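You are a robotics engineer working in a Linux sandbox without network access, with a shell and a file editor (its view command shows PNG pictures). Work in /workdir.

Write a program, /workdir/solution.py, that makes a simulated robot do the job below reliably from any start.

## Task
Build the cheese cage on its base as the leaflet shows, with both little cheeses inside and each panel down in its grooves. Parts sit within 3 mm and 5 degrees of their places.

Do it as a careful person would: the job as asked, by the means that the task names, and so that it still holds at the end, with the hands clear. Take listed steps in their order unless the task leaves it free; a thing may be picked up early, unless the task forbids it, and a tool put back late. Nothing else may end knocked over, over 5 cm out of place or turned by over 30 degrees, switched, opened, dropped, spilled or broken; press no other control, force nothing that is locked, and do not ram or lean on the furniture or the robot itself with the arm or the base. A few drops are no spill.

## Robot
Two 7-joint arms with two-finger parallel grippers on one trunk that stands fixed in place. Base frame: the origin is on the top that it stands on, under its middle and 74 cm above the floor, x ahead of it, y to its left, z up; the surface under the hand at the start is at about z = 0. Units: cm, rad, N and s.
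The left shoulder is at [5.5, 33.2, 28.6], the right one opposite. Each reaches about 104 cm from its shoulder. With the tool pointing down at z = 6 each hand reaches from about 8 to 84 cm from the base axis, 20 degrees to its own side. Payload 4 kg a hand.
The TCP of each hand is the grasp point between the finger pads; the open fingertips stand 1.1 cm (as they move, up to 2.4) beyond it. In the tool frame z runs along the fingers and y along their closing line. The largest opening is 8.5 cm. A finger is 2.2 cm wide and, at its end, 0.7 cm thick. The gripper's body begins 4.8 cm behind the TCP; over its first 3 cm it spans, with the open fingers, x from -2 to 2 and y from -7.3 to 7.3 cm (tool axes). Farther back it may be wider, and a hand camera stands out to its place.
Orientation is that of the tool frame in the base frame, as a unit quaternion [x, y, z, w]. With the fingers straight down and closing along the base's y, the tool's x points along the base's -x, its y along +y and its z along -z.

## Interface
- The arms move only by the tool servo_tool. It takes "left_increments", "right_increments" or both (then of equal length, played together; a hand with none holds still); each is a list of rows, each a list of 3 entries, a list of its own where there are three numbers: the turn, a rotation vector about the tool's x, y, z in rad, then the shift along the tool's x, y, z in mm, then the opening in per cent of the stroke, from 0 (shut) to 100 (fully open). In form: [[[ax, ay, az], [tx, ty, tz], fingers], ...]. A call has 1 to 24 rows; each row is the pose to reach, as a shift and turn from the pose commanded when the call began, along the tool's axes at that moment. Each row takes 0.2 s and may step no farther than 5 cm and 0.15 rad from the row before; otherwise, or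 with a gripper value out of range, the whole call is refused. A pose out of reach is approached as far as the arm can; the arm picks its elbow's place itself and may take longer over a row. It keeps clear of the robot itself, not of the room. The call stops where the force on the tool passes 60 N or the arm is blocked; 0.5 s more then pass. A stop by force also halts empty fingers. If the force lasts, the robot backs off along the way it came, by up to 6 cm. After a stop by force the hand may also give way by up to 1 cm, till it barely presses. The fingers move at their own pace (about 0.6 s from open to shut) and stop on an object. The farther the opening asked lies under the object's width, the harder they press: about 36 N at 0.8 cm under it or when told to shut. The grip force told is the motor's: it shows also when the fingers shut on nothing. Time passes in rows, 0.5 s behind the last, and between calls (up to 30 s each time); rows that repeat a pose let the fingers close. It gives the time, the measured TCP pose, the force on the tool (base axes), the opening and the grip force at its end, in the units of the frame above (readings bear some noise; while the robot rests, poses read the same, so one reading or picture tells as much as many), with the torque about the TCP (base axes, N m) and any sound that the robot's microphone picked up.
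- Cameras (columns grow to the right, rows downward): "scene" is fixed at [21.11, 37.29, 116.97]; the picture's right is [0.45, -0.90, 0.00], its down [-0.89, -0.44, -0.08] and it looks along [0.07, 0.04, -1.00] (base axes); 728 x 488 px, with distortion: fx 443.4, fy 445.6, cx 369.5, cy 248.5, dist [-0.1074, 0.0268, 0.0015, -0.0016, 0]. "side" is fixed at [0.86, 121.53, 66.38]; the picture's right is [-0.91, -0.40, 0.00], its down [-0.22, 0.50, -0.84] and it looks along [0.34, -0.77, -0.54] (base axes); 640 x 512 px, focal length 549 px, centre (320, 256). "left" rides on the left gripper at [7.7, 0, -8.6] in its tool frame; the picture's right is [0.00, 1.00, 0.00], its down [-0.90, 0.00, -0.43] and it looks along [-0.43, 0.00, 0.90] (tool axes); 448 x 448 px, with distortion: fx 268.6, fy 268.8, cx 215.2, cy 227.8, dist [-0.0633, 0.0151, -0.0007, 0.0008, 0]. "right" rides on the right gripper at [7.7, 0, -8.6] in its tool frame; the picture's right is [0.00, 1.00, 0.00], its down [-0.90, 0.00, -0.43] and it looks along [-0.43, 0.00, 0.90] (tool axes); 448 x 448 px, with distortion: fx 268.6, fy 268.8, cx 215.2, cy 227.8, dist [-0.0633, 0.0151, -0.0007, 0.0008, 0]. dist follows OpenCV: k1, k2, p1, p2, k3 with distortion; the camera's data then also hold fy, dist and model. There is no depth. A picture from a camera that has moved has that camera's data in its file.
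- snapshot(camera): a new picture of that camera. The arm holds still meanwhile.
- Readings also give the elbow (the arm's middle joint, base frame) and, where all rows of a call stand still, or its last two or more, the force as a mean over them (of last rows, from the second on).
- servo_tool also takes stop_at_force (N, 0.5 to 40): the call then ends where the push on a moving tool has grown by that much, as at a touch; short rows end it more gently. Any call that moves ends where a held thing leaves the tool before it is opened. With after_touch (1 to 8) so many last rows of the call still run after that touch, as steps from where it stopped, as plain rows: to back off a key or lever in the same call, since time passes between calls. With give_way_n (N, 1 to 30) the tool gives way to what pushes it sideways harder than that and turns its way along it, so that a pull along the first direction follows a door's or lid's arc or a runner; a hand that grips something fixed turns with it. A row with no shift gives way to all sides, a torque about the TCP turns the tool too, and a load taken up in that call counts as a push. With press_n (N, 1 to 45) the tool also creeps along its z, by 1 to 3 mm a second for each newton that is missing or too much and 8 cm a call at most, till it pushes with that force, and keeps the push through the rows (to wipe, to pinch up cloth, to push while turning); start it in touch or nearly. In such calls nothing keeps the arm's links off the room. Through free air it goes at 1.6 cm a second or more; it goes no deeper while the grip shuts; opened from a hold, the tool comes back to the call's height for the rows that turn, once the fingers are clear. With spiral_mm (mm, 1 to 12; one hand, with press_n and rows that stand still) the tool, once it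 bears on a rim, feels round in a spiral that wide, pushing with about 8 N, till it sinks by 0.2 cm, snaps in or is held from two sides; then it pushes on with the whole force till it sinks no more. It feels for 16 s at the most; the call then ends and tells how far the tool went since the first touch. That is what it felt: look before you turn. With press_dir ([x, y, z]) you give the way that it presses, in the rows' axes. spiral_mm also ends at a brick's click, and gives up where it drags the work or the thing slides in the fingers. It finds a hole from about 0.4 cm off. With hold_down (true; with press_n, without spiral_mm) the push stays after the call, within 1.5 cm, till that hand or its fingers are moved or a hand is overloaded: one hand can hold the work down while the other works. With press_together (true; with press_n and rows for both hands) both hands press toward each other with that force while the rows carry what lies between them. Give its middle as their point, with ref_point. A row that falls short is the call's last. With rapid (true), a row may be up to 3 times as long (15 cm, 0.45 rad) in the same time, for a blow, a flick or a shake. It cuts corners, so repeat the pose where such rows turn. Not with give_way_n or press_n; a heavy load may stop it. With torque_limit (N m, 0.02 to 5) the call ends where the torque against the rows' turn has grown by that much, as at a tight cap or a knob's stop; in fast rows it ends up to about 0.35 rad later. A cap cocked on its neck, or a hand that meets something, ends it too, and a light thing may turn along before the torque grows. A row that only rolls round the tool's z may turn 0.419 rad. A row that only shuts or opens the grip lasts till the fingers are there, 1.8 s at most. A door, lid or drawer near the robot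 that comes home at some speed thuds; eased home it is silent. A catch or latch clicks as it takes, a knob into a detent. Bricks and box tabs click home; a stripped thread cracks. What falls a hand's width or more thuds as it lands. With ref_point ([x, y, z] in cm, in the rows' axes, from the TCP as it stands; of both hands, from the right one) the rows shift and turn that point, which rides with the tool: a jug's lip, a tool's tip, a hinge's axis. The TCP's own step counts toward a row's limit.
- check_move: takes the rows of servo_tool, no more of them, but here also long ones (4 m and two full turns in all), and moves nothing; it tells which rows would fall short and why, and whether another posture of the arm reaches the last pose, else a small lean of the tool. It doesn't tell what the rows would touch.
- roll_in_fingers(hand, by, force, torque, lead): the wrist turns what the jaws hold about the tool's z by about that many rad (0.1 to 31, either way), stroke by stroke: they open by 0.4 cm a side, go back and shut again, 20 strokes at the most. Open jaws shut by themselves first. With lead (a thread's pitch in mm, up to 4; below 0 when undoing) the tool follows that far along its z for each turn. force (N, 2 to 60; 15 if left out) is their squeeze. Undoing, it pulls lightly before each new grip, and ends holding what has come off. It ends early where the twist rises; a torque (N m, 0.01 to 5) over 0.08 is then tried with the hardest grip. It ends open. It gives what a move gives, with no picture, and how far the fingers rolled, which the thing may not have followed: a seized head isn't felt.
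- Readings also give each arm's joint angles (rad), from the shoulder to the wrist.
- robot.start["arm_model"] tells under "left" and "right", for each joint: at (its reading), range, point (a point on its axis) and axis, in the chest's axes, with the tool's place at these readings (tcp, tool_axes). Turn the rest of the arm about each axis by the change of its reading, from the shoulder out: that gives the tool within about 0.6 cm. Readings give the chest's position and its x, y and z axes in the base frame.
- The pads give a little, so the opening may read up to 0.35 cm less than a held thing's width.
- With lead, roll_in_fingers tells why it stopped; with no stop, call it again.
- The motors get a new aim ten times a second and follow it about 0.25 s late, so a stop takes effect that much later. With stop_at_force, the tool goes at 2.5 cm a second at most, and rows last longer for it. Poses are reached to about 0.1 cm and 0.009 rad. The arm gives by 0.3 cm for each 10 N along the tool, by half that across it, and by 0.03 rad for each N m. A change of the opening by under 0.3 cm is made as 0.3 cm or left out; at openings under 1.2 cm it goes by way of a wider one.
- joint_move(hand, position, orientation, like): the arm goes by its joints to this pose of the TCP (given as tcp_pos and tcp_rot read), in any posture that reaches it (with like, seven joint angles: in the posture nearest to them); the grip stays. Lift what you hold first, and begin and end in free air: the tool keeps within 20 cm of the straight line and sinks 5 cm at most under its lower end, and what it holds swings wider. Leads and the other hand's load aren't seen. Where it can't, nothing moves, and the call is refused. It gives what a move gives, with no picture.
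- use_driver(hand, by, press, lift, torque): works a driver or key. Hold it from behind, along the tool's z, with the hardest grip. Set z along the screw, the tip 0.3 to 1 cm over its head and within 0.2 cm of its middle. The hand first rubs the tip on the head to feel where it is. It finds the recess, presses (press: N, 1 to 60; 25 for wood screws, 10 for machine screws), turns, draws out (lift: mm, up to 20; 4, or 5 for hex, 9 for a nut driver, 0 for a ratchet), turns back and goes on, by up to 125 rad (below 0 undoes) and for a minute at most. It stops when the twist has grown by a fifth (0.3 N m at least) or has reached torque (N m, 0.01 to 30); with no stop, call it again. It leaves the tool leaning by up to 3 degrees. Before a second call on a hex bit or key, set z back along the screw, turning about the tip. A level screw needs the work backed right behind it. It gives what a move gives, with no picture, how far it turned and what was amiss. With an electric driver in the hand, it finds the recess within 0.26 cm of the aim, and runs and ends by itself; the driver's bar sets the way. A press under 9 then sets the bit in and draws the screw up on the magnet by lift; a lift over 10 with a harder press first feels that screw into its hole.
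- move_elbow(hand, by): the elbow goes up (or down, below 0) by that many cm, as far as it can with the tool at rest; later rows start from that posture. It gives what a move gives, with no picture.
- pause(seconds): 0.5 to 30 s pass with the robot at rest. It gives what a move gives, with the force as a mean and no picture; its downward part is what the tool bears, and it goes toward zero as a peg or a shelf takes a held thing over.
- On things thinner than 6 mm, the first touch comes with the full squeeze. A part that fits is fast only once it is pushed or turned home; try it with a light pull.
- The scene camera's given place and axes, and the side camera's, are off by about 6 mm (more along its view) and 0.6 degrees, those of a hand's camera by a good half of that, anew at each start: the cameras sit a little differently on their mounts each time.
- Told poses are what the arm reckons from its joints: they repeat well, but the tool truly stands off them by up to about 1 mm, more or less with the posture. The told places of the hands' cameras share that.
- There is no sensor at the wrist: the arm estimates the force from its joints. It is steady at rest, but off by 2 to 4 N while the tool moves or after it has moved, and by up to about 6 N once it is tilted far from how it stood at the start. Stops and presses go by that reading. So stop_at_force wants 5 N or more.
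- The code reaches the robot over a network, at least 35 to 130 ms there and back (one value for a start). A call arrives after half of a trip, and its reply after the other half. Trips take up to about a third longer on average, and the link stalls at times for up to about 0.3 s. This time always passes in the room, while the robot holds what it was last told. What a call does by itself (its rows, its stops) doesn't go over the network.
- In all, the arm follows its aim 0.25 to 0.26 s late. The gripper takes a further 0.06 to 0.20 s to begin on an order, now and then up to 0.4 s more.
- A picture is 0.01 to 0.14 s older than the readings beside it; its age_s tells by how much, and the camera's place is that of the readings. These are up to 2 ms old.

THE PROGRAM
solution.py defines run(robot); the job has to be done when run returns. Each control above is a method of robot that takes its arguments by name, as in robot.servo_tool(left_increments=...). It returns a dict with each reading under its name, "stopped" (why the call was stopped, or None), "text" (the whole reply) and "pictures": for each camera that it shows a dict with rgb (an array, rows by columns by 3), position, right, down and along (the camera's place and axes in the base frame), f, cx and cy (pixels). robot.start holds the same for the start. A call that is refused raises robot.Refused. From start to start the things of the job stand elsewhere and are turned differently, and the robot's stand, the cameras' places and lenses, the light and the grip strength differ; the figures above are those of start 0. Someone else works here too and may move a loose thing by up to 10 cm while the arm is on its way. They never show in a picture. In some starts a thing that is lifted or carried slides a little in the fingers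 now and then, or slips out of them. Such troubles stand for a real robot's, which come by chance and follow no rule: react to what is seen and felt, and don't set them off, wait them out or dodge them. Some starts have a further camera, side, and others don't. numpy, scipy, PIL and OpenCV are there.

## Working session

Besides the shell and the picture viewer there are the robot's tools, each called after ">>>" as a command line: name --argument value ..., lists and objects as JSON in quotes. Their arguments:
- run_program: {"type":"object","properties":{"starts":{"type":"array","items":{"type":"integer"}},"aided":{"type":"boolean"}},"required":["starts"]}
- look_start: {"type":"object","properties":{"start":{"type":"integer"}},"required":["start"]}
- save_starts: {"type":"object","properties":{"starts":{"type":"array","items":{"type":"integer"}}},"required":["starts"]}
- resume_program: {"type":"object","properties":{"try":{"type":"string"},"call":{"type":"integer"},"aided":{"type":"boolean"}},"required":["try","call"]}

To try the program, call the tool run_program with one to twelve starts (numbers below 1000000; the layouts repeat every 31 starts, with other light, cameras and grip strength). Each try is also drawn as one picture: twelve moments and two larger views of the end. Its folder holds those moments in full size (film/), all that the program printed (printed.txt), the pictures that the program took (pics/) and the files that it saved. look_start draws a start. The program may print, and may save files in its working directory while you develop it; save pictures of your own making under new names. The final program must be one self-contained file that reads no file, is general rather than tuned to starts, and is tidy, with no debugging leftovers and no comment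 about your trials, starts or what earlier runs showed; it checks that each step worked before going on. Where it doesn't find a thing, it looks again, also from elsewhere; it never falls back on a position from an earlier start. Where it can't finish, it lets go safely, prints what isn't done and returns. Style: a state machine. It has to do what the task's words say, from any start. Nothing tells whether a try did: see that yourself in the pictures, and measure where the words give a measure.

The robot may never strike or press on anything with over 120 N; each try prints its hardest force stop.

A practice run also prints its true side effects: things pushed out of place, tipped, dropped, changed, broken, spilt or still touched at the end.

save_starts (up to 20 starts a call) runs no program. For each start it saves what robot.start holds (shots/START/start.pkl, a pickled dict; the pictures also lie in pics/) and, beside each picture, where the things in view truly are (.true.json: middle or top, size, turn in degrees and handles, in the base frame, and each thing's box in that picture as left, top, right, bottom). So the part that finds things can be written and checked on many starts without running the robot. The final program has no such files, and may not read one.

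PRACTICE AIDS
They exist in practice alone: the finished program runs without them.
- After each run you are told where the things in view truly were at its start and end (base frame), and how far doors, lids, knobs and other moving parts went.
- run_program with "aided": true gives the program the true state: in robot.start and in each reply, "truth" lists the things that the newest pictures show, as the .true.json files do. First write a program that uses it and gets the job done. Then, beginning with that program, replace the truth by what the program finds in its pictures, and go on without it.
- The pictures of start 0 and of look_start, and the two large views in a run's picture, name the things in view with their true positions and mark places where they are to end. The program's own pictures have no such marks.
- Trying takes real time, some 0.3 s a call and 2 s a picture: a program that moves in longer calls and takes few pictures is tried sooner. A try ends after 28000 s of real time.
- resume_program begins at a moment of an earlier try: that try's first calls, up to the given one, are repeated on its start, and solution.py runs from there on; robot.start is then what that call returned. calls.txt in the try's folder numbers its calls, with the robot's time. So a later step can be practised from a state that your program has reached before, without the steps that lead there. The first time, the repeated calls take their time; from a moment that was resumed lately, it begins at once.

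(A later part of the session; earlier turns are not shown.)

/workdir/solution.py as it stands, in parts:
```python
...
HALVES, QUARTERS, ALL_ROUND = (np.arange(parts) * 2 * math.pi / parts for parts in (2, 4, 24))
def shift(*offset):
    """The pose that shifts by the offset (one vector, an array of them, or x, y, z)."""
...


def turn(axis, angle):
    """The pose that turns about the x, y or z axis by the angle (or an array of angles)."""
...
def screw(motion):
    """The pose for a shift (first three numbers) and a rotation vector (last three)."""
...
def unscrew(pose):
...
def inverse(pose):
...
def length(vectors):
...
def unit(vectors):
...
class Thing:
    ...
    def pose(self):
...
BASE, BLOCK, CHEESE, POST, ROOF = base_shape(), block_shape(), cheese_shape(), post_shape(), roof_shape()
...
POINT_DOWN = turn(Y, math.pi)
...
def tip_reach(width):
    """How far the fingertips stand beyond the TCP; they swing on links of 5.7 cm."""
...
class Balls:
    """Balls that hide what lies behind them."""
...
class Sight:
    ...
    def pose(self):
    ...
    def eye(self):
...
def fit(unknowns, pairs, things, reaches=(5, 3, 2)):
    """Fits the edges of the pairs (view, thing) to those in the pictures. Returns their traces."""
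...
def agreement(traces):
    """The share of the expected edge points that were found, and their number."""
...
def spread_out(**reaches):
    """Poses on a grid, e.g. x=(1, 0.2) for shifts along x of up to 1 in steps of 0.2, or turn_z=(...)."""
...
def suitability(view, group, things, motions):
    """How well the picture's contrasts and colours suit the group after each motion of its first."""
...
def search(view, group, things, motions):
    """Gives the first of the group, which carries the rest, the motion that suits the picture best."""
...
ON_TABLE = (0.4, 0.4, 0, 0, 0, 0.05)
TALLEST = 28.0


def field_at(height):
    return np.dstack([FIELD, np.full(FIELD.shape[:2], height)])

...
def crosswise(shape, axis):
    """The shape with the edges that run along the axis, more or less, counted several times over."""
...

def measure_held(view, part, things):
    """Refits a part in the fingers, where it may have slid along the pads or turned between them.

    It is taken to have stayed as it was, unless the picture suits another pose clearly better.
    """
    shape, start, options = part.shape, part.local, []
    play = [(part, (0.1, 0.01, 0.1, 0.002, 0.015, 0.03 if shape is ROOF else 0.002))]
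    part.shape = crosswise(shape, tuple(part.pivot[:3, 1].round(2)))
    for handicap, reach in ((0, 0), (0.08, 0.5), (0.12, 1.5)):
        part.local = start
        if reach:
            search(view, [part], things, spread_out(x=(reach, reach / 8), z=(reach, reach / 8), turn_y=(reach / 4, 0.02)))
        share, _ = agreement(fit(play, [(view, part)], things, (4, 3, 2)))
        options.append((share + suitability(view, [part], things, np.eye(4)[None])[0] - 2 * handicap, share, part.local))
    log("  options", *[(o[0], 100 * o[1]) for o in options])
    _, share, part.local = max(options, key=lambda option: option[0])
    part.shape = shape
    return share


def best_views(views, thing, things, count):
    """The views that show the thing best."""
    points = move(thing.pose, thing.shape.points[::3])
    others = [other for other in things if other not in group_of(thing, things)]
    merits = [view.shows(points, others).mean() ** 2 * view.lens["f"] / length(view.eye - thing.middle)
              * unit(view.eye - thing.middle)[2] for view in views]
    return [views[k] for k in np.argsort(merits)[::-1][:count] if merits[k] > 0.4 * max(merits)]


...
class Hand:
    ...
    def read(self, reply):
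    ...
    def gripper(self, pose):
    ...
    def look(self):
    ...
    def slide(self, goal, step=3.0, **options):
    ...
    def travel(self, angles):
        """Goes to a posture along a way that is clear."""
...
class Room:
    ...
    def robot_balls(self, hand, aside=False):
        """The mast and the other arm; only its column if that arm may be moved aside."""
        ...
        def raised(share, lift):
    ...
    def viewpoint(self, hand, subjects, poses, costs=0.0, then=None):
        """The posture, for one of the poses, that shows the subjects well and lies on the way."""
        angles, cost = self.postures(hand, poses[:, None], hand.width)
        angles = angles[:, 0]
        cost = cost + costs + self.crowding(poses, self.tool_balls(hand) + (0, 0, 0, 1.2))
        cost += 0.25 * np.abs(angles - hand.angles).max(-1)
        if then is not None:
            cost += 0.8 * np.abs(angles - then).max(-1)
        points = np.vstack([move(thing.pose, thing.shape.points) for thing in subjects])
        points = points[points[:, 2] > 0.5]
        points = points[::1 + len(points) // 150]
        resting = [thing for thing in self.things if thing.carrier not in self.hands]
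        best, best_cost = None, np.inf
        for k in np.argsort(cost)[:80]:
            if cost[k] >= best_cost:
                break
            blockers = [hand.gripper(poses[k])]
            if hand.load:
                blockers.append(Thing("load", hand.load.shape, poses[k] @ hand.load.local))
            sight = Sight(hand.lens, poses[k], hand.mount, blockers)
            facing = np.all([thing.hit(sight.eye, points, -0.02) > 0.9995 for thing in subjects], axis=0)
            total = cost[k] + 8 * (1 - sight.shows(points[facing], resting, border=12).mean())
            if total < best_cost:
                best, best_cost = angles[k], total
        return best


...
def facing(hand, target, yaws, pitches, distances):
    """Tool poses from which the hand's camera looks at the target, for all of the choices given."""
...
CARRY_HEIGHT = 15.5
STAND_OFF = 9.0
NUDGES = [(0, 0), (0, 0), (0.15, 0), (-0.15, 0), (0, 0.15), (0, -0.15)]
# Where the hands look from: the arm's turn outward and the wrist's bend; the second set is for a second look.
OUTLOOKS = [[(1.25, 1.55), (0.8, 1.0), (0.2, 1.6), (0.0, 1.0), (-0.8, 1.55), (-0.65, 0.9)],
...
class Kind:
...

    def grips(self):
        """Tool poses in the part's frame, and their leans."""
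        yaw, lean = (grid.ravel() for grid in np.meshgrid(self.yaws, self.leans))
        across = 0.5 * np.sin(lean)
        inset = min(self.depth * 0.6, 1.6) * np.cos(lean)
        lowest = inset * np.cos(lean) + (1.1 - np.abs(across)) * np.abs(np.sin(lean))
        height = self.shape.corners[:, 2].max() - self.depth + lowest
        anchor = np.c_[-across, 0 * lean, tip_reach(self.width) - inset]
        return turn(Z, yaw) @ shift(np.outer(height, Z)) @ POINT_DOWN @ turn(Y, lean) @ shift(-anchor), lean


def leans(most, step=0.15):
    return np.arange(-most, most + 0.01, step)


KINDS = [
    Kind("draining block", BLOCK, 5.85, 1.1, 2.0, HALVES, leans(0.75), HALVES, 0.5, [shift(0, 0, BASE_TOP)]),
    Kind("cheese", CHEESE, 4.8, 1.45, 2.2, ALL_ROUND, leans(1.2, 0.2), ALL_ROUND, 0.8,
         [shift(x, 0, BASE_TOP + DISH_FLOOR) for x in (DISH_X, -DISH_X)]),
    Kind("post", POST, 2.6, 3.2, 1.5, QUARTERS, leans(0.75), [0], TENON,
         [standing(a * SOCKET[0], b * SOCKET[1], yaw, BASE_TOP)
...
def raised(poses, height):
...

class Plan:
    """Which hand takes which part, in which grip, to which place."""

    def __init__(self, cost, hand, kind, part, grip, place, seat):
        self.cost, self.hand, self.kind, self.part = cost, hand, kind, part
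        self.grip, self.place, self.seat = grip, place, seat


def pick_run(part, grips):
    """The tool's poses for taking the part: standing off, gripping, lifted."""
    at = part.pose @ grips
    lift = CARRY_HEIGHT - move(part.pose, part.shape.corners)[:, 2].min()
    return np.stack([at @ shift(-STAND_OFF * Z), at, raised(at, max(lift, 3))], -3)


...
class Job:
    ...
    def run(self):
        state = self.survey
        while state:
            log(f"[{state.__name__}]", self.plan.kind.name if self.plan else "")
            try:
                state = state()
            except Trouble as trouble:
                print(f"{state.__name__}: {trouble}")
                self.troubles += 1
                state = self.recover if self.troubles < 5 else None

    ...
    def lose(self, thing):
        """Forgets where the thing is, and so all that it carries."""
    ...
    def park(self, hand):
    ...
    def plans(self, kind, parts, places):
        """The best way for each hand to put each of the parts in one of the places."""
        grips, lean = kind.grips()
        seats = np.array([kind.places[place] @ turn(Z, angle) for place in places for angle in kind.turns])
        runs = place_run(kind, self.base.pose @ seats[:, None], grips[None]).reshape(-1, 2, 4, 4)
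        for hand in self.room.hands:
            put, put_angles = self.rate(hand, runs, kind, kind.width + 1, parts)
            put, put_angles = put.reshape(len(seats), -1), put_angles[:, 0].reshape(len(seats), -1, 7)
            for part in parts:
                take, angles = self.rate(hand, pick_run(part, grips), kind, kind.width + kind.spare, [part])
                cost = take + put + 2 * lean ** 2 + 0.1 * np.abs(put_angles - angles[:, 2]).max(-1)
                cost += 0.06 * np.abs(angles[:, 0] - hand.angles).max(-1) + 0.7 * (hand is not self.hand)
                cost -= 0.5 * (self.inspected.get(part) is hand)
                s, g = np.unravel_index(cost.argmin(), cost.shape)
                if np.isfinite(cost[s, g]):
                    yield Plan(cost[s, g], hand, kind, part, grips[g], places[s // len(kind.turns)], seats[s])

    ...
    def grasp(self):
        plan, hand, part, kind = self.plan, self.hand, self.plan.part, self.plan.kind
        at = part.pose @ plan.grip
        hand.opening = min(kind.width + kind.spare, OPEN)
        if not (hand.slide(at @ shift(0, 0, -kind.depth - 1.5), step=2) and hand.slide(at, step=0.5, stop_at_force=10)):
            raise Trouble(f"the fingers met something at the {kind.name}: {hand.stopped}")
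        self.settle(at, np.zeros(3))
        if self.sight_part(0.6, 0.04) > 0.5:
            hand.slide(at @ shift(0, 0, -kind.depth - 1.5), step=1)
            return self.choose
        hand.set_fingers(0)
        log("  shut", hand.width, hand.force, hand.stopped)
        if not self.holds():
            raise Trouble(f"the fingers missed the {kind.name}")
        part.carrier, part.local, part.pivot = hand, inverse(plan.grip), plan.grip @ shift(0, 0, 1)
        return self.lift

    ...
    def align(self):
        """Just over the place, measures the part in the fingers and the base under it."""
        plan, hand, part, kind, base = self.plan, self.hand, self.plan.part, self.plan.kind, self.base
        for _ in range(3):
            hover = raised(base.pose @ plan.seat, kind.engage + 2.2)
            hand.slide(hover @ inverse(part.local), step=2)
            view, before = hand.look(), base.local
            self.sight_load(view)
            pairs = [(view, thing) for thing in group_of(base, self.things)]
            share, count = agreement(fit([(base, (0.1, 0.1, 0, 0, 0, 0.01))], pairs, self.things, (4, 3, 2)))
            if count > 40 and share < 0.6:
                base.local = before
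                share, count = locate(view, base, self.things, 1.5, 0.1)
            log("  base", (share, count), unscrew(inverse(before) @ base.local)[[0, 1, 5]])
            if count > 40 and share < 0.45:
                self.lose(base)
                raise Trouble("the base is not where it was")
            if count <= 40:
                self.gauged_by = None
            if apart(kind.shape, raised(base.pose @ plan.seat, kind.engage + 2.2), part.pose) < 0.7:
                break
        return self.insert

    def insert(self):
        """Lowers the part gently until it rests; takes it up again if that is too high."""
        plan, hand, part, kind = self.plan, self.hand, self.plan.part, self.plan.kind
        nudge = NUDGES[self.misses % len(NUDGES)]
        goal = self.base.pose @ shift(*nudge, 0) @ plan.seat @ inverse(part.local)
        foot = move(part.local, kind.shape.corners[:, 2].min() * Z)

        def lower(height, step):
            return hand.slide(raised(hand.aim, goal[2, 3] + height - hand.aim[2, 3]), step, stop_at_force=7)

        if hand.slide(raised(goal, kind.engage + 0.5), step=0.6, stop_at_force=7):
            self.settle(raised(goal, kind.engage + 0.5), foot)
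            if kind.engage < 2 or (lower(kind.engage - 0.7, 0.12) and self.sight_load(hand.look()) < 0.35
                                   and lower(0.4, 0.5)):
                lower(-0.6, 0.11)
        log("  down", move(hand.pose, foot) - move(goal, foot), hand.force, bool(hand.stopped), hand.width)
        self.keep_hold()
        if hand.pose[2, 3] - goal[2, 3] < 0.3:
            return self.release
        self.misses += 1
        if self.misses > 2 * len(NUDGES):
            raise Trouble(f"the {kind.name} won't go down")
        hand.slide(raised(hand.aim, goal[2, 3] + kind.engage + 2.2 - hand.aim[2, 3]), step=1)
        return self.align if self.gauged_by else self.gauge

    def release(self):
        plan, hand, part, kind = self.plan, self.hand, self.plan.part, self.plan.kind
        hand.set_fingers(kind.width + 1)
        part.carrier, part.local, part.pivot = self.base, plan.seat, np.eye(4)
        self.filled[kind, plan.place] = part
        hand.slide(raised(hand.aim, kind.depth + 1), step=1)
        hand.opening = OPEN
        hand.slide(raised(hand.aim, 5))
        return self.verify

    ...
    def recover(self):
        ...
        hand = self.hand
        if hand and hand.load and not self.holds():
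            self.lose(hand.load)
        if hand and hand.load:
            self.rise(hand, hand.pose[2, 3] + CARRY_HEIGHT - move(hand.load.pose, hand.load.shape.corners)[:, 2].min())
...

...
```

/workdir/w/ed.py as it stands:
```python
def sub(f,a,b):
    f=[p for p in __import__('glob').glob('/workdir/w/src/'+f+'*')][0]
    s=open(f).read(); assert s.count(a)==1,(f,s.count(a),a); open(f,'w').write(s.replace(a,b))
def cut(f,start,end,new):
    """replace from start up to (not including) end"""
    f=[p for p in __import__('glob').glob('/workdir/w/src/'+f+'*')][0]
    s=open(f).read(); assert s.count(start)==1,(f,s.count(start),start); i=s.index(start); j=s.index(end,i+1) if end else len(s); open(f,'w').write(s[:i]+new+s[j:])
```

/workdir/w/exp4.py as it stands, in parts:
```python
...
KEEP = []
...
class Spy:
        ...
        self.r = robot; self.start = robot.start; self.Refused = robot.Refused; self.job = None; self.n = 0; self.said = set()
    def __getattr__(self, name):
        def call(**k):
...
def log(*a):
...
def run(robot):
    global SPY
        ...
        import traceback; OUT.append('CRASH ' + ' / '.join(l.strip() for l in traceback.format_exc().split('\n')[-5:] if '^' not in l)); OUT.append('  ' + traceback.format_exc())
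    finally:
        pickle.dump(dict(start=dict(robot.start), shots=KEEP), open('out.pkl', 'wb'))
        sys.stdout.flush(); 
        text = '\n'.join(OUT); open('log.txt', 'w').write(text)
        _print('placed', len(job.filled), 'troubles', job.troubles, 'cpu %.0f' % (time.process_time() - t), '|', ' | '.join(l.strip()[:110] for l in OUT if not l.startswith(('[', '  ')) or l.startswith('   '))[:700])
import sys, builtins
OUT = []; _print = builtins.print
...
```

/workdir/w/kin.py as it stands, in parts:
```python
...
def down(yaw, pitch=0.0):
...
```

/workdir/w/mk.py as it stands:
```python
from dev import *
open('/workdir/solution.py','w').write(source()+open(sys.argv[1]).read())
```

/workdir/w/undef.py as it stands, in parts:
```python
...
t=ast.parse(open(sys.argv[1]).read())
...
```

```bash
cd /workdir/w; python3 - <<'E'
from ed import *
cut('50','def measure_held','def best_views','''def measure_held(view, part, things):
    """Refits a part in the fingers, where it may have slid down or turned about its pivot between the pads.

    It is taken to have stayed as it was, unless the picture suits another pose clearly better.
    """
    shape, start, options = part.shape, part.local, []
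    play = [(part, (0.03, 0.01, 0.1, 0.002, 0.02, 0.03 if shape is ROOF else 0.002))]
    part.shape = crosswise(shape, tuple(part.pivot[:3, 1].round(2)))
    for handicap, motions in SLIPS:
        part.local = start
        search(view, [part], things, motions)
        share, _ = agreement(fit(play, [(view, part)], things, (4, 3, 2)))
        options.append((share + suitability(view, [part], things, np.eye(4)[None])[0] - handicap, share, part.local))
        if share > 0.9:
            break
    log("  options", *[(o[0], 100 * o[1]) for o in options])
    _, share, part.local = max(options, key=lambda option: option[0])
    part.shape = shape
    return share


''')
sub('50','''TALLEST = 28.0
''','''TALLEST = 28.0
# Ways in which a held part may have moved, each with the handicap that it has against staying put.
SLIPS = [(0.0, np.eye(4)[None]), (0.1, shift(0, 0, 1.3) @ spread_out(z=(1.7, 0.1), turn_y=(0.3, 0.015))),
         (0.22, shift(0, 0, 0.8) @ spread_out(x=(0.9, 0.15), z=(1.6, 0.2), turn_y=(0.45, 0.025)))]
''')
cut('70','    def grips(self):','def leans(','''    def grips(self):
        """Tool poses in the part's frame, their leans, and the middles of the pads' hold with z down."""
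        yaw, lean = (grid.ravel() for grid in np.meshgrid(self.yaws, self.leans))
        across = 0.5 * np.sin(lean)
        inset = min(self.depth * 0.6, 1.8) * np.cos(lean)
        lowest = inset * np.cos(lean) + (1.1 - np.abs(across)) * np.abs(np.sin(lean))
        height = self.shape.corners[:, 2].max() - self.depth + lowest
        anchor = np.c_[-across, 0 * lean, tip_reach(self.width) - inset]
        pivots = turn(Z, yaw) @ shift(np.outer(height, Z)) @ POINT_DOWN
        return pivots @ turn(Y, lean) @ shift(-anchor), lean, pivots


''')
sub('70','BLOCK, 5.85, 1.1,','BLOCK, 5.85, 1.2,')
sub('70','POST, 2.6, 3.2,','POST, 2.6, 3.7,')
cut('70','class Plan:','def pick_run','''class Plan:
    """Which hand takes which part, in which grip, from where (carrier, pose on it) to which place."""

    def __init__(self, cost, hand, kind, part, grip, pivot, place, seat):
        self.cost, self.hand, self.kind, self.part = cost, hand, kind, part
        self.grip, self.pivot, self.place, self.seat = grip, pivot, place, seat
        self.origin = None


''')
sub('70','grips, lean = kind.grips()','grips, lean, pivots = kind.grips()')
sub('70','part, grips[g], places','part, grips[g], pivots[g], places')
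sub('70','''        part.carrier, part.local, part.pivot = hand, inverse(plan.grip), plan.grip @ shift(0, 0, 1)
''','''        plan.origin = part.carrier, part.local
        off = unscrew(inverse(plan.pivot) @ plan.grip @ inverse(hand.pose) @ part.pose @ plan.pivot)
        part.carrier, part.pivot = hand, plan.pivot
        part.local = inverse(plan.grip) @ plan.pivot @ screw(off * (1, 0, 1, 0, 1, 0)) @ inverse(plan.pivot)
''')
sub('70','''            hover = raised(base.pose @ plan.seat, kind.engage + 2.2)
            hand.slide(hover @ inverse(part.local), step=2)''','''            hover = raised(base.pose @ plan.seat, kind.engage + HOVER)
            hand.slide(hover @ inverse(part.local), step=1.5)''')
sub('70','plan.seat, kind.engage + 2.2), part.pose) < 0.7','plan.seat, kind.engage + HOVER), part.pose) < 0.7')
sub('70','''goal[2, 3] + kind.engage + 2.2 - hand.aim[2, 3]), step=1)
        return self.align if self.gauged_by else self.gauge
''','''goal[2, 3] + kind.engage + HOVER - hand.aim[2, 3]), step=1)
        if self.misses % 3 == 1 and kind.engage > 1.5:
            return self.witness
        return self.align if self.gauged_by else self.gauge

    def witness(self):
        """The other hand looks from the side how a tall part hangs in the fingers."""
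        part, other = self.plan.part, self.room.other(self.hand)
        poses = facing(other, part.middle, ALL_ROUND, np.arange(-1.0, 0.7, 0.2), (28, 36, 46, 58))
        sights = (poses @ other.mount.local)[:, :3, 3] - part.middle
        costs = 0.04 * length(sights) + 5 * (1 - np.abs(unit(sights) @ self.hand.pose[:3, 1]))
        posture = self.room.viewpoint(other, [part], poses, costs)
        if posture is not None:
            other.travel(posture)
            view, before = other.look(), part.local
            search(view, [part], self.things, spread_out(x=(0.6, 0.3), z=(1.8, 0.3), turn_y=(0.45, 0.025)))
            share, count = agreement(fit([(part, (0.3, 0.2, 0.3, 0.003, 0.1, 0.003))], [(view, part)], self.things))
            moved = unscrew(inverse(before @ part.pivot) @ part.local @ part.pivot)
            log("  witness", (share, count), moved)
            trust = share > 0.6 and count > 15
            part.local = before @ part.pivot @ screw(trust * moved * (1, 0, 1, 0, 1, 0)) @ inverse(part.pivot)
            if trust:
                own, play = self.hand.look(), (0.3, 0, 0.3, 0, 0.004, 0)
                search(own, [part], self.things, spread_out(x=(0.5, 0.1), z=(0.5, 0.1)))
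                fit([(part, play)], [(own, part)], self.things, (4, 3, 2))
            self.park(other)
        return self.align if self.gauged_by else self.gauge
''')
sub('70','STAND_OFF = 9.0\n','STAND_OFF = 9.0\nHOVER = 2.8\n')
sub('60','''            blockers = [hand.gripper(poses[k])]
''','''            blockers = [hand.gripper(poses[k]), Balls(self.robot_balls(hand))]
''')
sub('70','''            self.lose(hand.load)
''','''            part = hand.load
            (part.carrier, part.local), part.pivot = self.plan.origin, np.eye(4)
            log("DROPPED", part.name); self.troubles += 1.5
''')
sub('70','self.troubles < 5','self.troubles < 4')
sub('70','''        self.filled[kind, plan.place] = part
''','''        self.filled[kind, plan.place], self.troubles = part, 0
''')
s=open('exp4.py').read()
s=s.replace("'troubles', job.troubles,","'misses', sum(l.startswith('[insert]') for l in OUT) - sum(l.startswith('[release]') for l in OUT), 'slips', ' '.join(l.split()[-1] for l in OUT if l.startswith('  held') and float(l.split()[-1]) > .3),").replace("[:700]","[:600]").replace("l.startswith('   ')","l.startswith('   ') and not (l.startswith('   ??') and 'HELD' in l)")
s=s.replace("        sys.stdout.flush(); \n","").replace("    finally:\n","    finally:\n        spy.final()\n")
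s=s.replace("    def __getattr__(self, name):","""    def final(self):
        base = [t for k in KEEP[::-1] for t in k['truth'] or [] if t['name'] == 'cheese cage base']
    def __getattr__(self, name):""")
open('exp4.py','w').write(s)
E
python3 mk.py exp4.py; python3 undef.py ../solution.py
```

```text
undefined {}
unused ['BLOCK_TOP', 'CHEESE_RADIUS', 'CHEESE_TOP', 'POST_HALF', 'sys']
```

>>> run_program --starts '[124,128,125]' --aided true

```text
start 124: the program ran to its end; ended at 296 s after 177 calls; force stops 0; side effects: none; picture: runs/015_start124/film.png
truly, at the start (base frame, cm): cheese cage base middle [27.1, 42.6, 1.6], turned -176.0 degrees; grooved post middle [18.4, 73.5, 6.6], turned -84.0 degrees; grooved post middle [19.1, 67.6, 6.6], turned -84.0 degrees; grooved post middle [19.7, 61.6, 6.6], turned -84.0 degrees; grooved post middle [20.3, 55.6, 6.6], turned -84.0 degrees; draining block middle [33.0, 74.7, 0.9], turned 108.0 degrees; little cheese middle [44.1, 19.7, 1.1], turned 76.0 degrees; little cheese middle [16.6, 2.1, 1.5], turned -36.0 degrees; long gauze panel middle [25.1, 13.0, 5.6], turned -15.0 degrees; long gauze panel middle [26.3, 17.3, 5.6], turned -15.0 degrees; short gauze panel middle [27.4, 21.5, 5.6], turned -15.0 degrees; short gauze panel middle [28.6, 25.7, 5.6], turned -15.0 degrees; cage roof middle [53.9, 68.3, 2.7], turned -104.0 degrees; post holder middle [19.4, 64.6, 1.2], turned -84.0 degrees; panel holder middle [26.9, 19.4, 1.1], turned -15.0 degrees; oak stave middle [31.3, -19.3, 5.2], turned -90.0 degrees
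truly, at the end (base frame, cm): cheese cage base middle [27.1, 42.6, 1.6], turned -176.0 degrees; grooved post middle [34.1, 48.5, 6.8], turned -176.0 degrees; grooved post middle [32.0, 53.6, 5.9], turned -176.0 degrees; grooved post middle [19.7, 61.6, 6.6], turned -84.0 degrees; grooved post middle [20.3, 55.6, 6.6], turned -84.0 degrees; draining block middle [27.1, 42.6, 3.5], turned 4.0 degrees; little cheese middle [29.9, 42.8, 4.9], turned 65.0 degrees; little cheese middle [24.2, 42.3, 4.9], turned -16.0 degrees; long gauze panel middle [25.1, 13.0, 5.6], turned -15.0 degrees; long gauze panel middle [26.3, 17.3, 5.6], turned -15.0 degrees; short gauze panel middle [27.4, 21.5, 5.6], turned -15.0 degrees; short gauze panel middle [28.6, 25.7, 5.6], turned -15.0 degrees; cage roof middle [53.9, 68.3, 2.7], turned -104.0 degrees; post holder middle [19.4, 64.6, 1.2], turned -84.0 degrees
placed 4 misses 0 slips 0.54 cpu 21 | !! call 154 joint_move stopped (left hand): the held thing left the tool; the commanded pose is now the measur | !! call 154 heard: thud | carry: the left arm stopped (left hand): the held thing left the tool; the commanded pose is now the measured  | DROPPED post | ?? call 159 grooved post [32.0, 53.6, 5.9] -176.0 0 err [-2.19  5.11 -0.85] | grasp: the fingers missed the post | grasp: the fingers missed the post

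start 128: the program ran to its end; ended at 625 s after 377 calls; force stops 0; side effects: none; picture: runs/015_start128/film.png
truly, at the start (base frame, cm): cheese cage base middle [43.4, -2.9, 1.6], turned 109.0 degrees; grooved post middle [11.2, -14.1, 6.6], turned -27.0 degrees; grooved post middle [16.5, -16.8, 6.6], turned -27.0 degrees; grooved post middle [21.9, -19.6, 6.6], turned -27.0 degrees; grooved post middle [27.2, -22.4, 6.6], turned -27.0 degrees; draining block middle [16.3, -4.9, 0.9], turned -4.0 degrees; little cheese middle [83.0, -14.1, 1.5], turned -171.0 degrees; little cheese middle [83.3, 4.7, 1.1], turned 0.0 degrees; long gauze panel middle [72.6, -5.2, 5.6], turned 91.0 degrees; long gauze panel middle [68.2, -5.3, 5.6], turned 91.0 degrees; short gauze panel middle [63.8, -5.4, 5.6], turned 91.0 degrees; short gauze panel middle [59.4, -5.5, 5.6], turned 91.0 degrees; cage roof middle [15.1, 14.8, 2.7], turned 9.0 degrees; leaflet middle [58.4, 24.1, 13.3], turned 8.0 degrees; panel holder middle [66.0, -5.4, 1.1], turned 91.0 degrees; post holder middle [19.2, -18.2, 1.2], turned -27.0 degrees
truly, at the end (base frame, cm): cheese cage base middle [43.4, -2.9, 1.6], turned 109.0 degrees; grooved post middle [51.0, -8.2, 6.8], turned 109.0 degrees; grooved post middle [46.2, 5.9, 6.8], turned -161.0 degrees; grooved post middle [40.6, -11.7, 6.8], turned 19.0 degrees; grooved post middle [35.9, 2.4, 6.8], turned -71.0 degrees; draining block middle [43.4, -2.9, 3.5], turned -71.0 degrees; little cheese middle [42.5, -0.1, 4.9], turned -113.0 degrees; little cheese middle [44.4, -5.7, 4.9], turned 64.0 degrees; long gauze panel middle [48.6, -1.1, 7.6], turned 109.0 degrees; long gauze panel middle [38.3, -4.7, 7.6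], turned 109.0 degrees; short gauze panel middle [45.8, -10.0, 7.6], turned -161.0 degrees; short gauze panel middle [41.1, 4.1, 7.6], turned -161.0 degrees; cage roof middle [43.5, -2.9, 14.2], turned -71.0 degrees; leaflet middle [15.0, 58.1, 13.3], turned 180.0 degrees
placed 12 misses 1 slips 0.52 0.42 0.35 0.79 0.77 cpu 36 |

start 125: the program ran to its end; ended at 771 s after 457 calls; force stops 0; side effects: none; picture: runs/015_start125/film.png
truly, at the start (base frame, cm): cheese cage base middle [43.7, -20.8, 1.6], turned 105.0 degrees; grooved post middle [7.6, -19.4, 6.6], turned 19.0 degrees; grooved post middle [13.2, -17.4, 6.6], turned 19.0 degrees; grooved post middle [18.9, -15.5, 6.6], turned 19.0 degrees; grooved post middle [24.6, -13.5, 6.6], turned 19.0 degrees; draining block middle [26.1, -3.3, 0.9], turned -171.0 degrees; little cheese middle [58.6, 2.3, 1.1], turned -99.0 degrees; little cheese middle [77.1, -31.2, 1.1], turned 145.0 degrees; long gauze panel middle [72.2, -12.7, 5.6], turned 88.0 degrees; long gauze panel middle [67.8, -12.5, 5.6], turned 88.0 degrees; short gauze panel middle [63.4, -12.4, 5.6], turned 88.0 degrees; short gauze panel middle [59.0, -12.2, 5.6], turned 88.0 degrees; cage roof middle [24.3, 18.0, 2.7], turned -6.0 degrees; leaflet middle [59.6, 22.5, 13.3], turned -5.0 degrees; panel holder middle [65.6, -12.5, 1.1], turned 88.0 degrees; post holder middle [16.1, -16.5, 1.2], turned 19.0 degrees
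truly, at the end (base frame, cm): cheese cage base middle [43.7, -20.8, 1.6], turned 105.0 degrees; grooved post middle [47.0, -12.2, 6.8], turned -165.0 degrees; grooved post middle [50.9, -26.7, 6.8], turned 104.0 degrees; grooved post middle [36.4, -15.1, 6.8], turned -75.0 degrees; grooved post middle [40.3, -29.5, 6.8], turned 15.0 degrees; draining block middle [43.7, -20.8, 3.5], turned 105.0 degrees; little cheese middle [44.5, -23.6, 4.9], turned -145.0 degrees; little cheese middle [43.0, -18.1, 4.9], turned 115.0 degrees; long gauze panel middle [38.4, -22.3, 7.6], turned 105.0 degrees; long gauze panel middle [48.9, -19.4, 7.6], turned 105.0 degrees; short gauze panel middle [41.7, -13.6, 7.6], turned 15.0 degrees; short gauze panel middle [45.5, -28.0, 7.6], turned 15.0 degrees; cage roof middle [43.7, -20.8, 14.2], turned -75.0 degrees; leaflet middle [15.0, 58.1, 13.3], turned 180.0 degrees
placed 12 misses 2 slips 1.47 0.86 1.99 cpu 44 | ?? call 49 draining block [20.1, 4.5, 0.9] 175.0 0 err [-5.99  7.83  0.01] | grasp: the draining block is not where it was
```

```bash
cd /workdir/w; wc -l src/*.py; cat src/10_geometry.py src/15_log.py src/20_shapes.py
```

```text
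  202 src/10_geometry.py
   11 src/15_log.py
   74 src/20_shapes.py
  157 src/30_arm.py
  263 src/40_vision.py
  228 src/50_finding.py
  260 src/60_hand.py
  492 src/70_job.py
 1687 total
"""Builds the cheese cage: draining block, cheeses, posts, long panels, short panels, roof.

Things are found by their colours, measured by fitting their edges in the hand cameras'
pictures, and put in place one by one by a state machine (class Job).
Units are cm, rad and N; poses are 4 x 4 matrices in the robot's base frame.
"""
import functools
import itertools
import math

import cv2
import numpy as np
from scipy.ndimage import distance_transform_edt, map_coordinates
from scipy.spatial import ConvexHull, cKDTree
from scipy.spatial.transform import Rotation

# ----------------------------------------------------------------------------- geometry

X, Y, Z = np.eye(3)
HALVES, QUARTERS, ALL_ROUND = (np.arange(parts) * 2 * math.pi / parts for parts in (2, 4, 24))


def shift(*offset):
    """The pose that shifts by the offset (one vector, an array of them, or x, y, z)."""
    offset = np.asarray(offset[0] if len(offset) == 1 else offset, float)
    pose = np.tile(np.eye(4), offset.shape[:-1] + (1, 1))
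    pose[..., :3, 3] = offset
    return pose


def turn(axis, angle):
    """The pose that turns about the x, y or z axis by the angle (or an array of angles)."""
    k = int(np.argmax(axis))
    i, j = (k + 1) % 3, (k + 2) % 3
    pose = np.tile(np.eye(4), np.shape(angle) + (1, 1))
    pose[..., i, i] = pose[..., j, j] = np.cos(angle)
    pose[..., j, i] = np.sin(angle)
    pose[..., i, j] = -np.sin(angle)
    return pose


def screw(motion):
    """The pose for a shift (first three numbers) and a rotation vector (last three)."""
    pose = shift(motion[:3])
    pose[:3, :3] = cv2.Rodrigues(np.array(motion[3:], float))[0]
    return pose


def unscrew(pose):
    return np.r_[pose[:3, 3], Rotation.from_matrix(pose[:3, :3]).as_rotvec()]


def inverse(pose):
    return np.linalg.inv(pose)


def move(pose, points):
    """The points as the pose (or each of an array of poses) carries them."""
    if pose.ndim == 2:
        return points @ pose[:3, :3].T + pose[:3, 3]
    return points @ np.swapaxes(pose[..., :3, :3], -1, -2) + pose[..., None, :3, 3]


def standing(x, y, yaw, z=0.0):
    return shift(x, y, z) @ turn(Z, yaw)


def yaw_of(pose):
    return math.atan2(pose[1, 0], pose[0, 0])


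def tilt_of(pose):
    return math.acos(np.clip(pose[2, 2], -1, 1))


def wrap(angle, period=2 * math.pi):
    return (angle + period / 2) % period - period / 2


def length(vectors):
    return np.linalg.norm(vectors, axis=-1)


def unit(vectors):
    return vectors / np.maximum(length(vectors), 1e-9)[..., None]


def rectangle(half_x, half_y, z, x=0.0, y=0.0):
    return np.array([[x + a * half_x, y + b * half_y, z]
                     for a, b in ((1, 1), (-1, 1), (-1, -1), (1, -1))])


def circle(radius, z, x=0.0, sides=32):
    angles = np.arange(sides) * 2 * math.pi / sides
    return np.c_[x + radius * np.cos(angles), radius * np.sin(angles), np.full(sides, z)]


def outline(corners):
    """The edges round a polygon."""
    return list(zip(corners, np.roll(corners, -1, axis=0)))


def prism_edges(lower, upper):
    return outline(lower) + outline(upper) + list(zip(lower, upper))


class Solid:
    """A convex body, given by its corners."""

    def __init__(self, *corners):
        self.corners = np.vstack(corners)
        planes = ConvexHull(self.corners).equations
        planes = planes[np.unique(planes.round(4) + 0.0, axis=0, return_index=True)[1]]
        self.normals, self.offsets = planes[:, :3], planes[:, 3]
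        self.middle = (self.corners.min(0) + self.corners.max(0)) / 2
        self.half = np.ptp(self.corners, axis=0) / 2

    def distance(self, points):
        """How far the points lie outside at least; below 0 inside."""
        beyond = length(np.maximum(np.abs(points - self.middle) - self.half, 0))
        planes = (points @ self.normals.T + self.offsets).max(-1)
        return np.where(planes > 0, np.maximum(planes, beyond), planes)

    def hit(self, eye, points, grow=0.0):
        """Where the rays from the eye (0) through the points (1) enter; inf where they miss."""
        height = self.normals @ eye + self.offsets - grow
        rate = (points - eye) @ self.normals.T
        cut = -height / np.where(np.abs(rate) < 1e-9, 1e-9, rate)
        enter = np.where(rate <= -1e-9, cut, 0).max(-1)
        leave = np.where(rate > -1e-9, cut, np.inf).min(-1)
        return np.where(enter < leave, enter, np.inf)


def along_edges(edges, step):
    """Points along the edges, about a step apart, and the edges' directions there."""
    points, tangents = [], []
    for start, end in edges:
        count = max(1, round(length(end - start) / step))
        points.append(start + np.outer((np.arange(count) + 0.5) / count, end - start))
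        tangents.append(np.tile(unit(end - start), (count, 1)))
    return np.vstack(points), np.vstack(tangents)


class Shape:
    """A part's model: its colour, its convex bodies and points along the edges that show."""

    def __init__(self, colour, solids, edges, step=0.2):
        self.colour, self.solids = colour, solids
        self.points, self.tangents = along_edges(edges, step)
        self.corners = np.vstack([solid.corners for solid in solids])
        self.middle = (self.corners.min(0) + self.corners.max(0)) / 2
        self.radius = length(self.corners - self.middle).max()

    def edges_from(self, eye):
        return self.points, self.tangents


class Barrel(Shape):
    """A convex shape with a smooth side, whose outline shows besides its edges."""

    def edges_from(self, eye):
        rays, ahead = self.corners - eye, unit(self.middle - eye)
        flat = rays @ np.linalg.svd(ahead[None])[2][1:].T / (rays @ ahead)[:, None]
        points, tangents = along_edges(outline(self.corners[ConvexHull(flat).vertices]), 0.2)
        aside = cKDTree(self.points).query(points)[0] > 0.15
        return np.vstack([self.points, points[aside]]), np.vstack([self.tangents, tangents[aside]])


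def apart(shape, pose, other):
    """How far any corner of the shape lies apart in two poses."""
    return length(move(pose, shape.corners) - move(other, shape.corners)).max()


class Thing:
    """A shape somewhere: its pose counts from its carrier (a holder, the base or a hand)."""

    def __init__(self, name, shape, local=None, carrier=None):
        self.name, self.shape, self.local, self.carrier = name, shape, local, carrier
        self.pivot = np.eye(4)

    @property
    def pose(self):
        return self.local if self.carrier is None else self.carrier.pose @ self.local

    @property
    def middle(self):
        return move(self.pose, self.shape.middle)

    def hand_to(self, carrier):
        pose = self.pose
        self.carrier = carrier
        self.local = pose if carrier is None else inverse(carrier.pose) @ pose

    def distance(self, points):
        points = move(inverse(self.pose), points)
        return np.min([solid.distance(points) for solid in self.shape.solids], axis=0)

    def hit(self, eye, points, grow=0.0):
        back = inverse(self.pose)
        eye, points = move(back, eye), move(back, points)
        return np.min([solid.hit(eye, points, grow) for solid in self.shape.solids], axis=0)



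def log(*args):
    print(*[("%.2f" % a if isinstance(a, (float, np.floating)) else "(%.2f %d)" % a if isinstance(a, tuple) else a) for a in args])


def where(thing):
    return "%s %.0f t%.0f" % (thing.middle.round(2), math.degrees(yaw_of(thing.pose)), math.degrees(tilt_of(thing.pose)))


np.set_printoptions(precision=2, suppress=True, linewidth=170)

# ----------------------------------------------------------------------------- the kit
# Each part's frame lies in the middle of the face that it rests on, z up.

BASE_TOP = 2.6
SOCKET = (7.43, 5.43)
BLOCK_TOP = 1.8
DISH_X, DISH_FLOOR = 2.85, 1.25
CHEESE_RADIUS, CHEESE_TOP = 2.4, 2.1
POST_HALF, POST_TOP, TENON = 1.3, 10.0, 1.7
PANEL_TOP = 9.9
ROOF_RIM, KNOB_TOP = 1.0, 5.3


def box(half_x, half_y, low, high, x=0.0, y=0.0):
    return rectangle(half_x, half_y, low, x, y), rectangle(half_x, half_y, high, x, y)


def base_shape(hx=10, hy=8, top=2.58, sx=SOCKET[0], sy=SOCKET[1], mouth=0.9, low=0.0):
    plate = box(hx, hy, low, top)
    edges = prism_edges(*plate)
    for a, b in itertools.product((1, -1), repeat=2):
        edges += outline(rectangle(mouth, mouth, top, a * sx, b * sy))
    return Shape("wood", [Solid(*plate)], edges)


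def block_shape(hx=5.86, hy=2.875, top=1.77, low=0.02, dish=2.665, dx=DISH_X):
    body = box(hx, hy, low, top)
    dishes = outline(circle(dish, top, dx)) + outline(circle(dish, top, -dx))
    return Shape("blue", [Solid(*body)], prism_edges(*body) + dishes)


def cheese_shape(radius=2.4, top=2.1, face=2.11, low=0.0, power=2.2):
    rings = [circle(radius - (radius - face) * abs(level) ** power, low + (top - low) * (1 + level) / 2)
             for level in np.linspace(-1, 1, 7)]
    return Barrel("cream", [Solid(*rings)], outline(rings[0]) + outline(rings[-1]))


def post_shape(h=1.28, top=9.98, groove=0.38, floor=0.7, low=0.0):
    """The grooves face +x and +y."""
    plan = [(-h, -h), (h, -h), (h, -groove), (floor, -groove), (floor, groove), (h, groove), (h, h),
            (groove, h), (groove, floor), (-groove, floor), (-groove, h), (-h, h)]
    lower, upper = (np.c_[plan, np.full(len(plan), z)] for z in (low, top))
    body = box(h, h, low, top)
    sides = [(a, b) for a, b in zip(lower, upper) if np.abs(a[:2]).max() == h]
    return Shape("wood", [Solid(*body), Solid(*box(0.8, 0.8, -TENON, 0))],
                 outline(body[0]) + outline(upper) + sides)


def panel_shape(half, thick=0.3, taper=0.8, cut=0.15, thin=0.19, top=PANEL_TOP):
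    """The panel is a little thinner and shorter towards its top and bottom."""
    body = box(half, thick, taper, top - taper)
    ends = box(half - cut, thin, 0, top)
    edges = outline(ends[0]) + outline(ends[1]) + outline(body[0])[1::2] + outline(body[1])[1::2]
    for lower, upper in ((ends[0], body[0]), body, (body[1], ends[1])):
        edges += zip(lower, upper)
    return Shape("green", [Solid(*body, *ends)], edges)


def roof_shape(hx=9.7, hy=7.7, eaves=1.45, low=0.0, ridge=2.9):
    skirt = box(hx, hy, low, eaves)
    knob = circle(1.3, ridge, sides=12), circle(1.3, KNOB_TOP, sides=12)
    return Shape("green", [Solid(*skirt, rectangle(3.7, 1.7, ridge)), Solid(*knob)], prism_edges(*skirt))


def holder_shape(half_x, half_y, top):
    body = box(half_x, half_y, 0, top)
    return Shape("wood", [Solid(*body)], prism_edges(*body))


BASE, BLOCK, CHEESE, POST, ROOF = base_shape(), block_shape(), cheese_shape(), post_shape(), roof_shape()
LONG_PANEL, SHORT_PANEL = panel_shape(6.7), panel_shape(4.7)
POST_HOLDER, PANEL_HOLDER = holder_shape(11.5, 3.5, 2.38), holder_shape(7.99, 8.49, 2.18)
```

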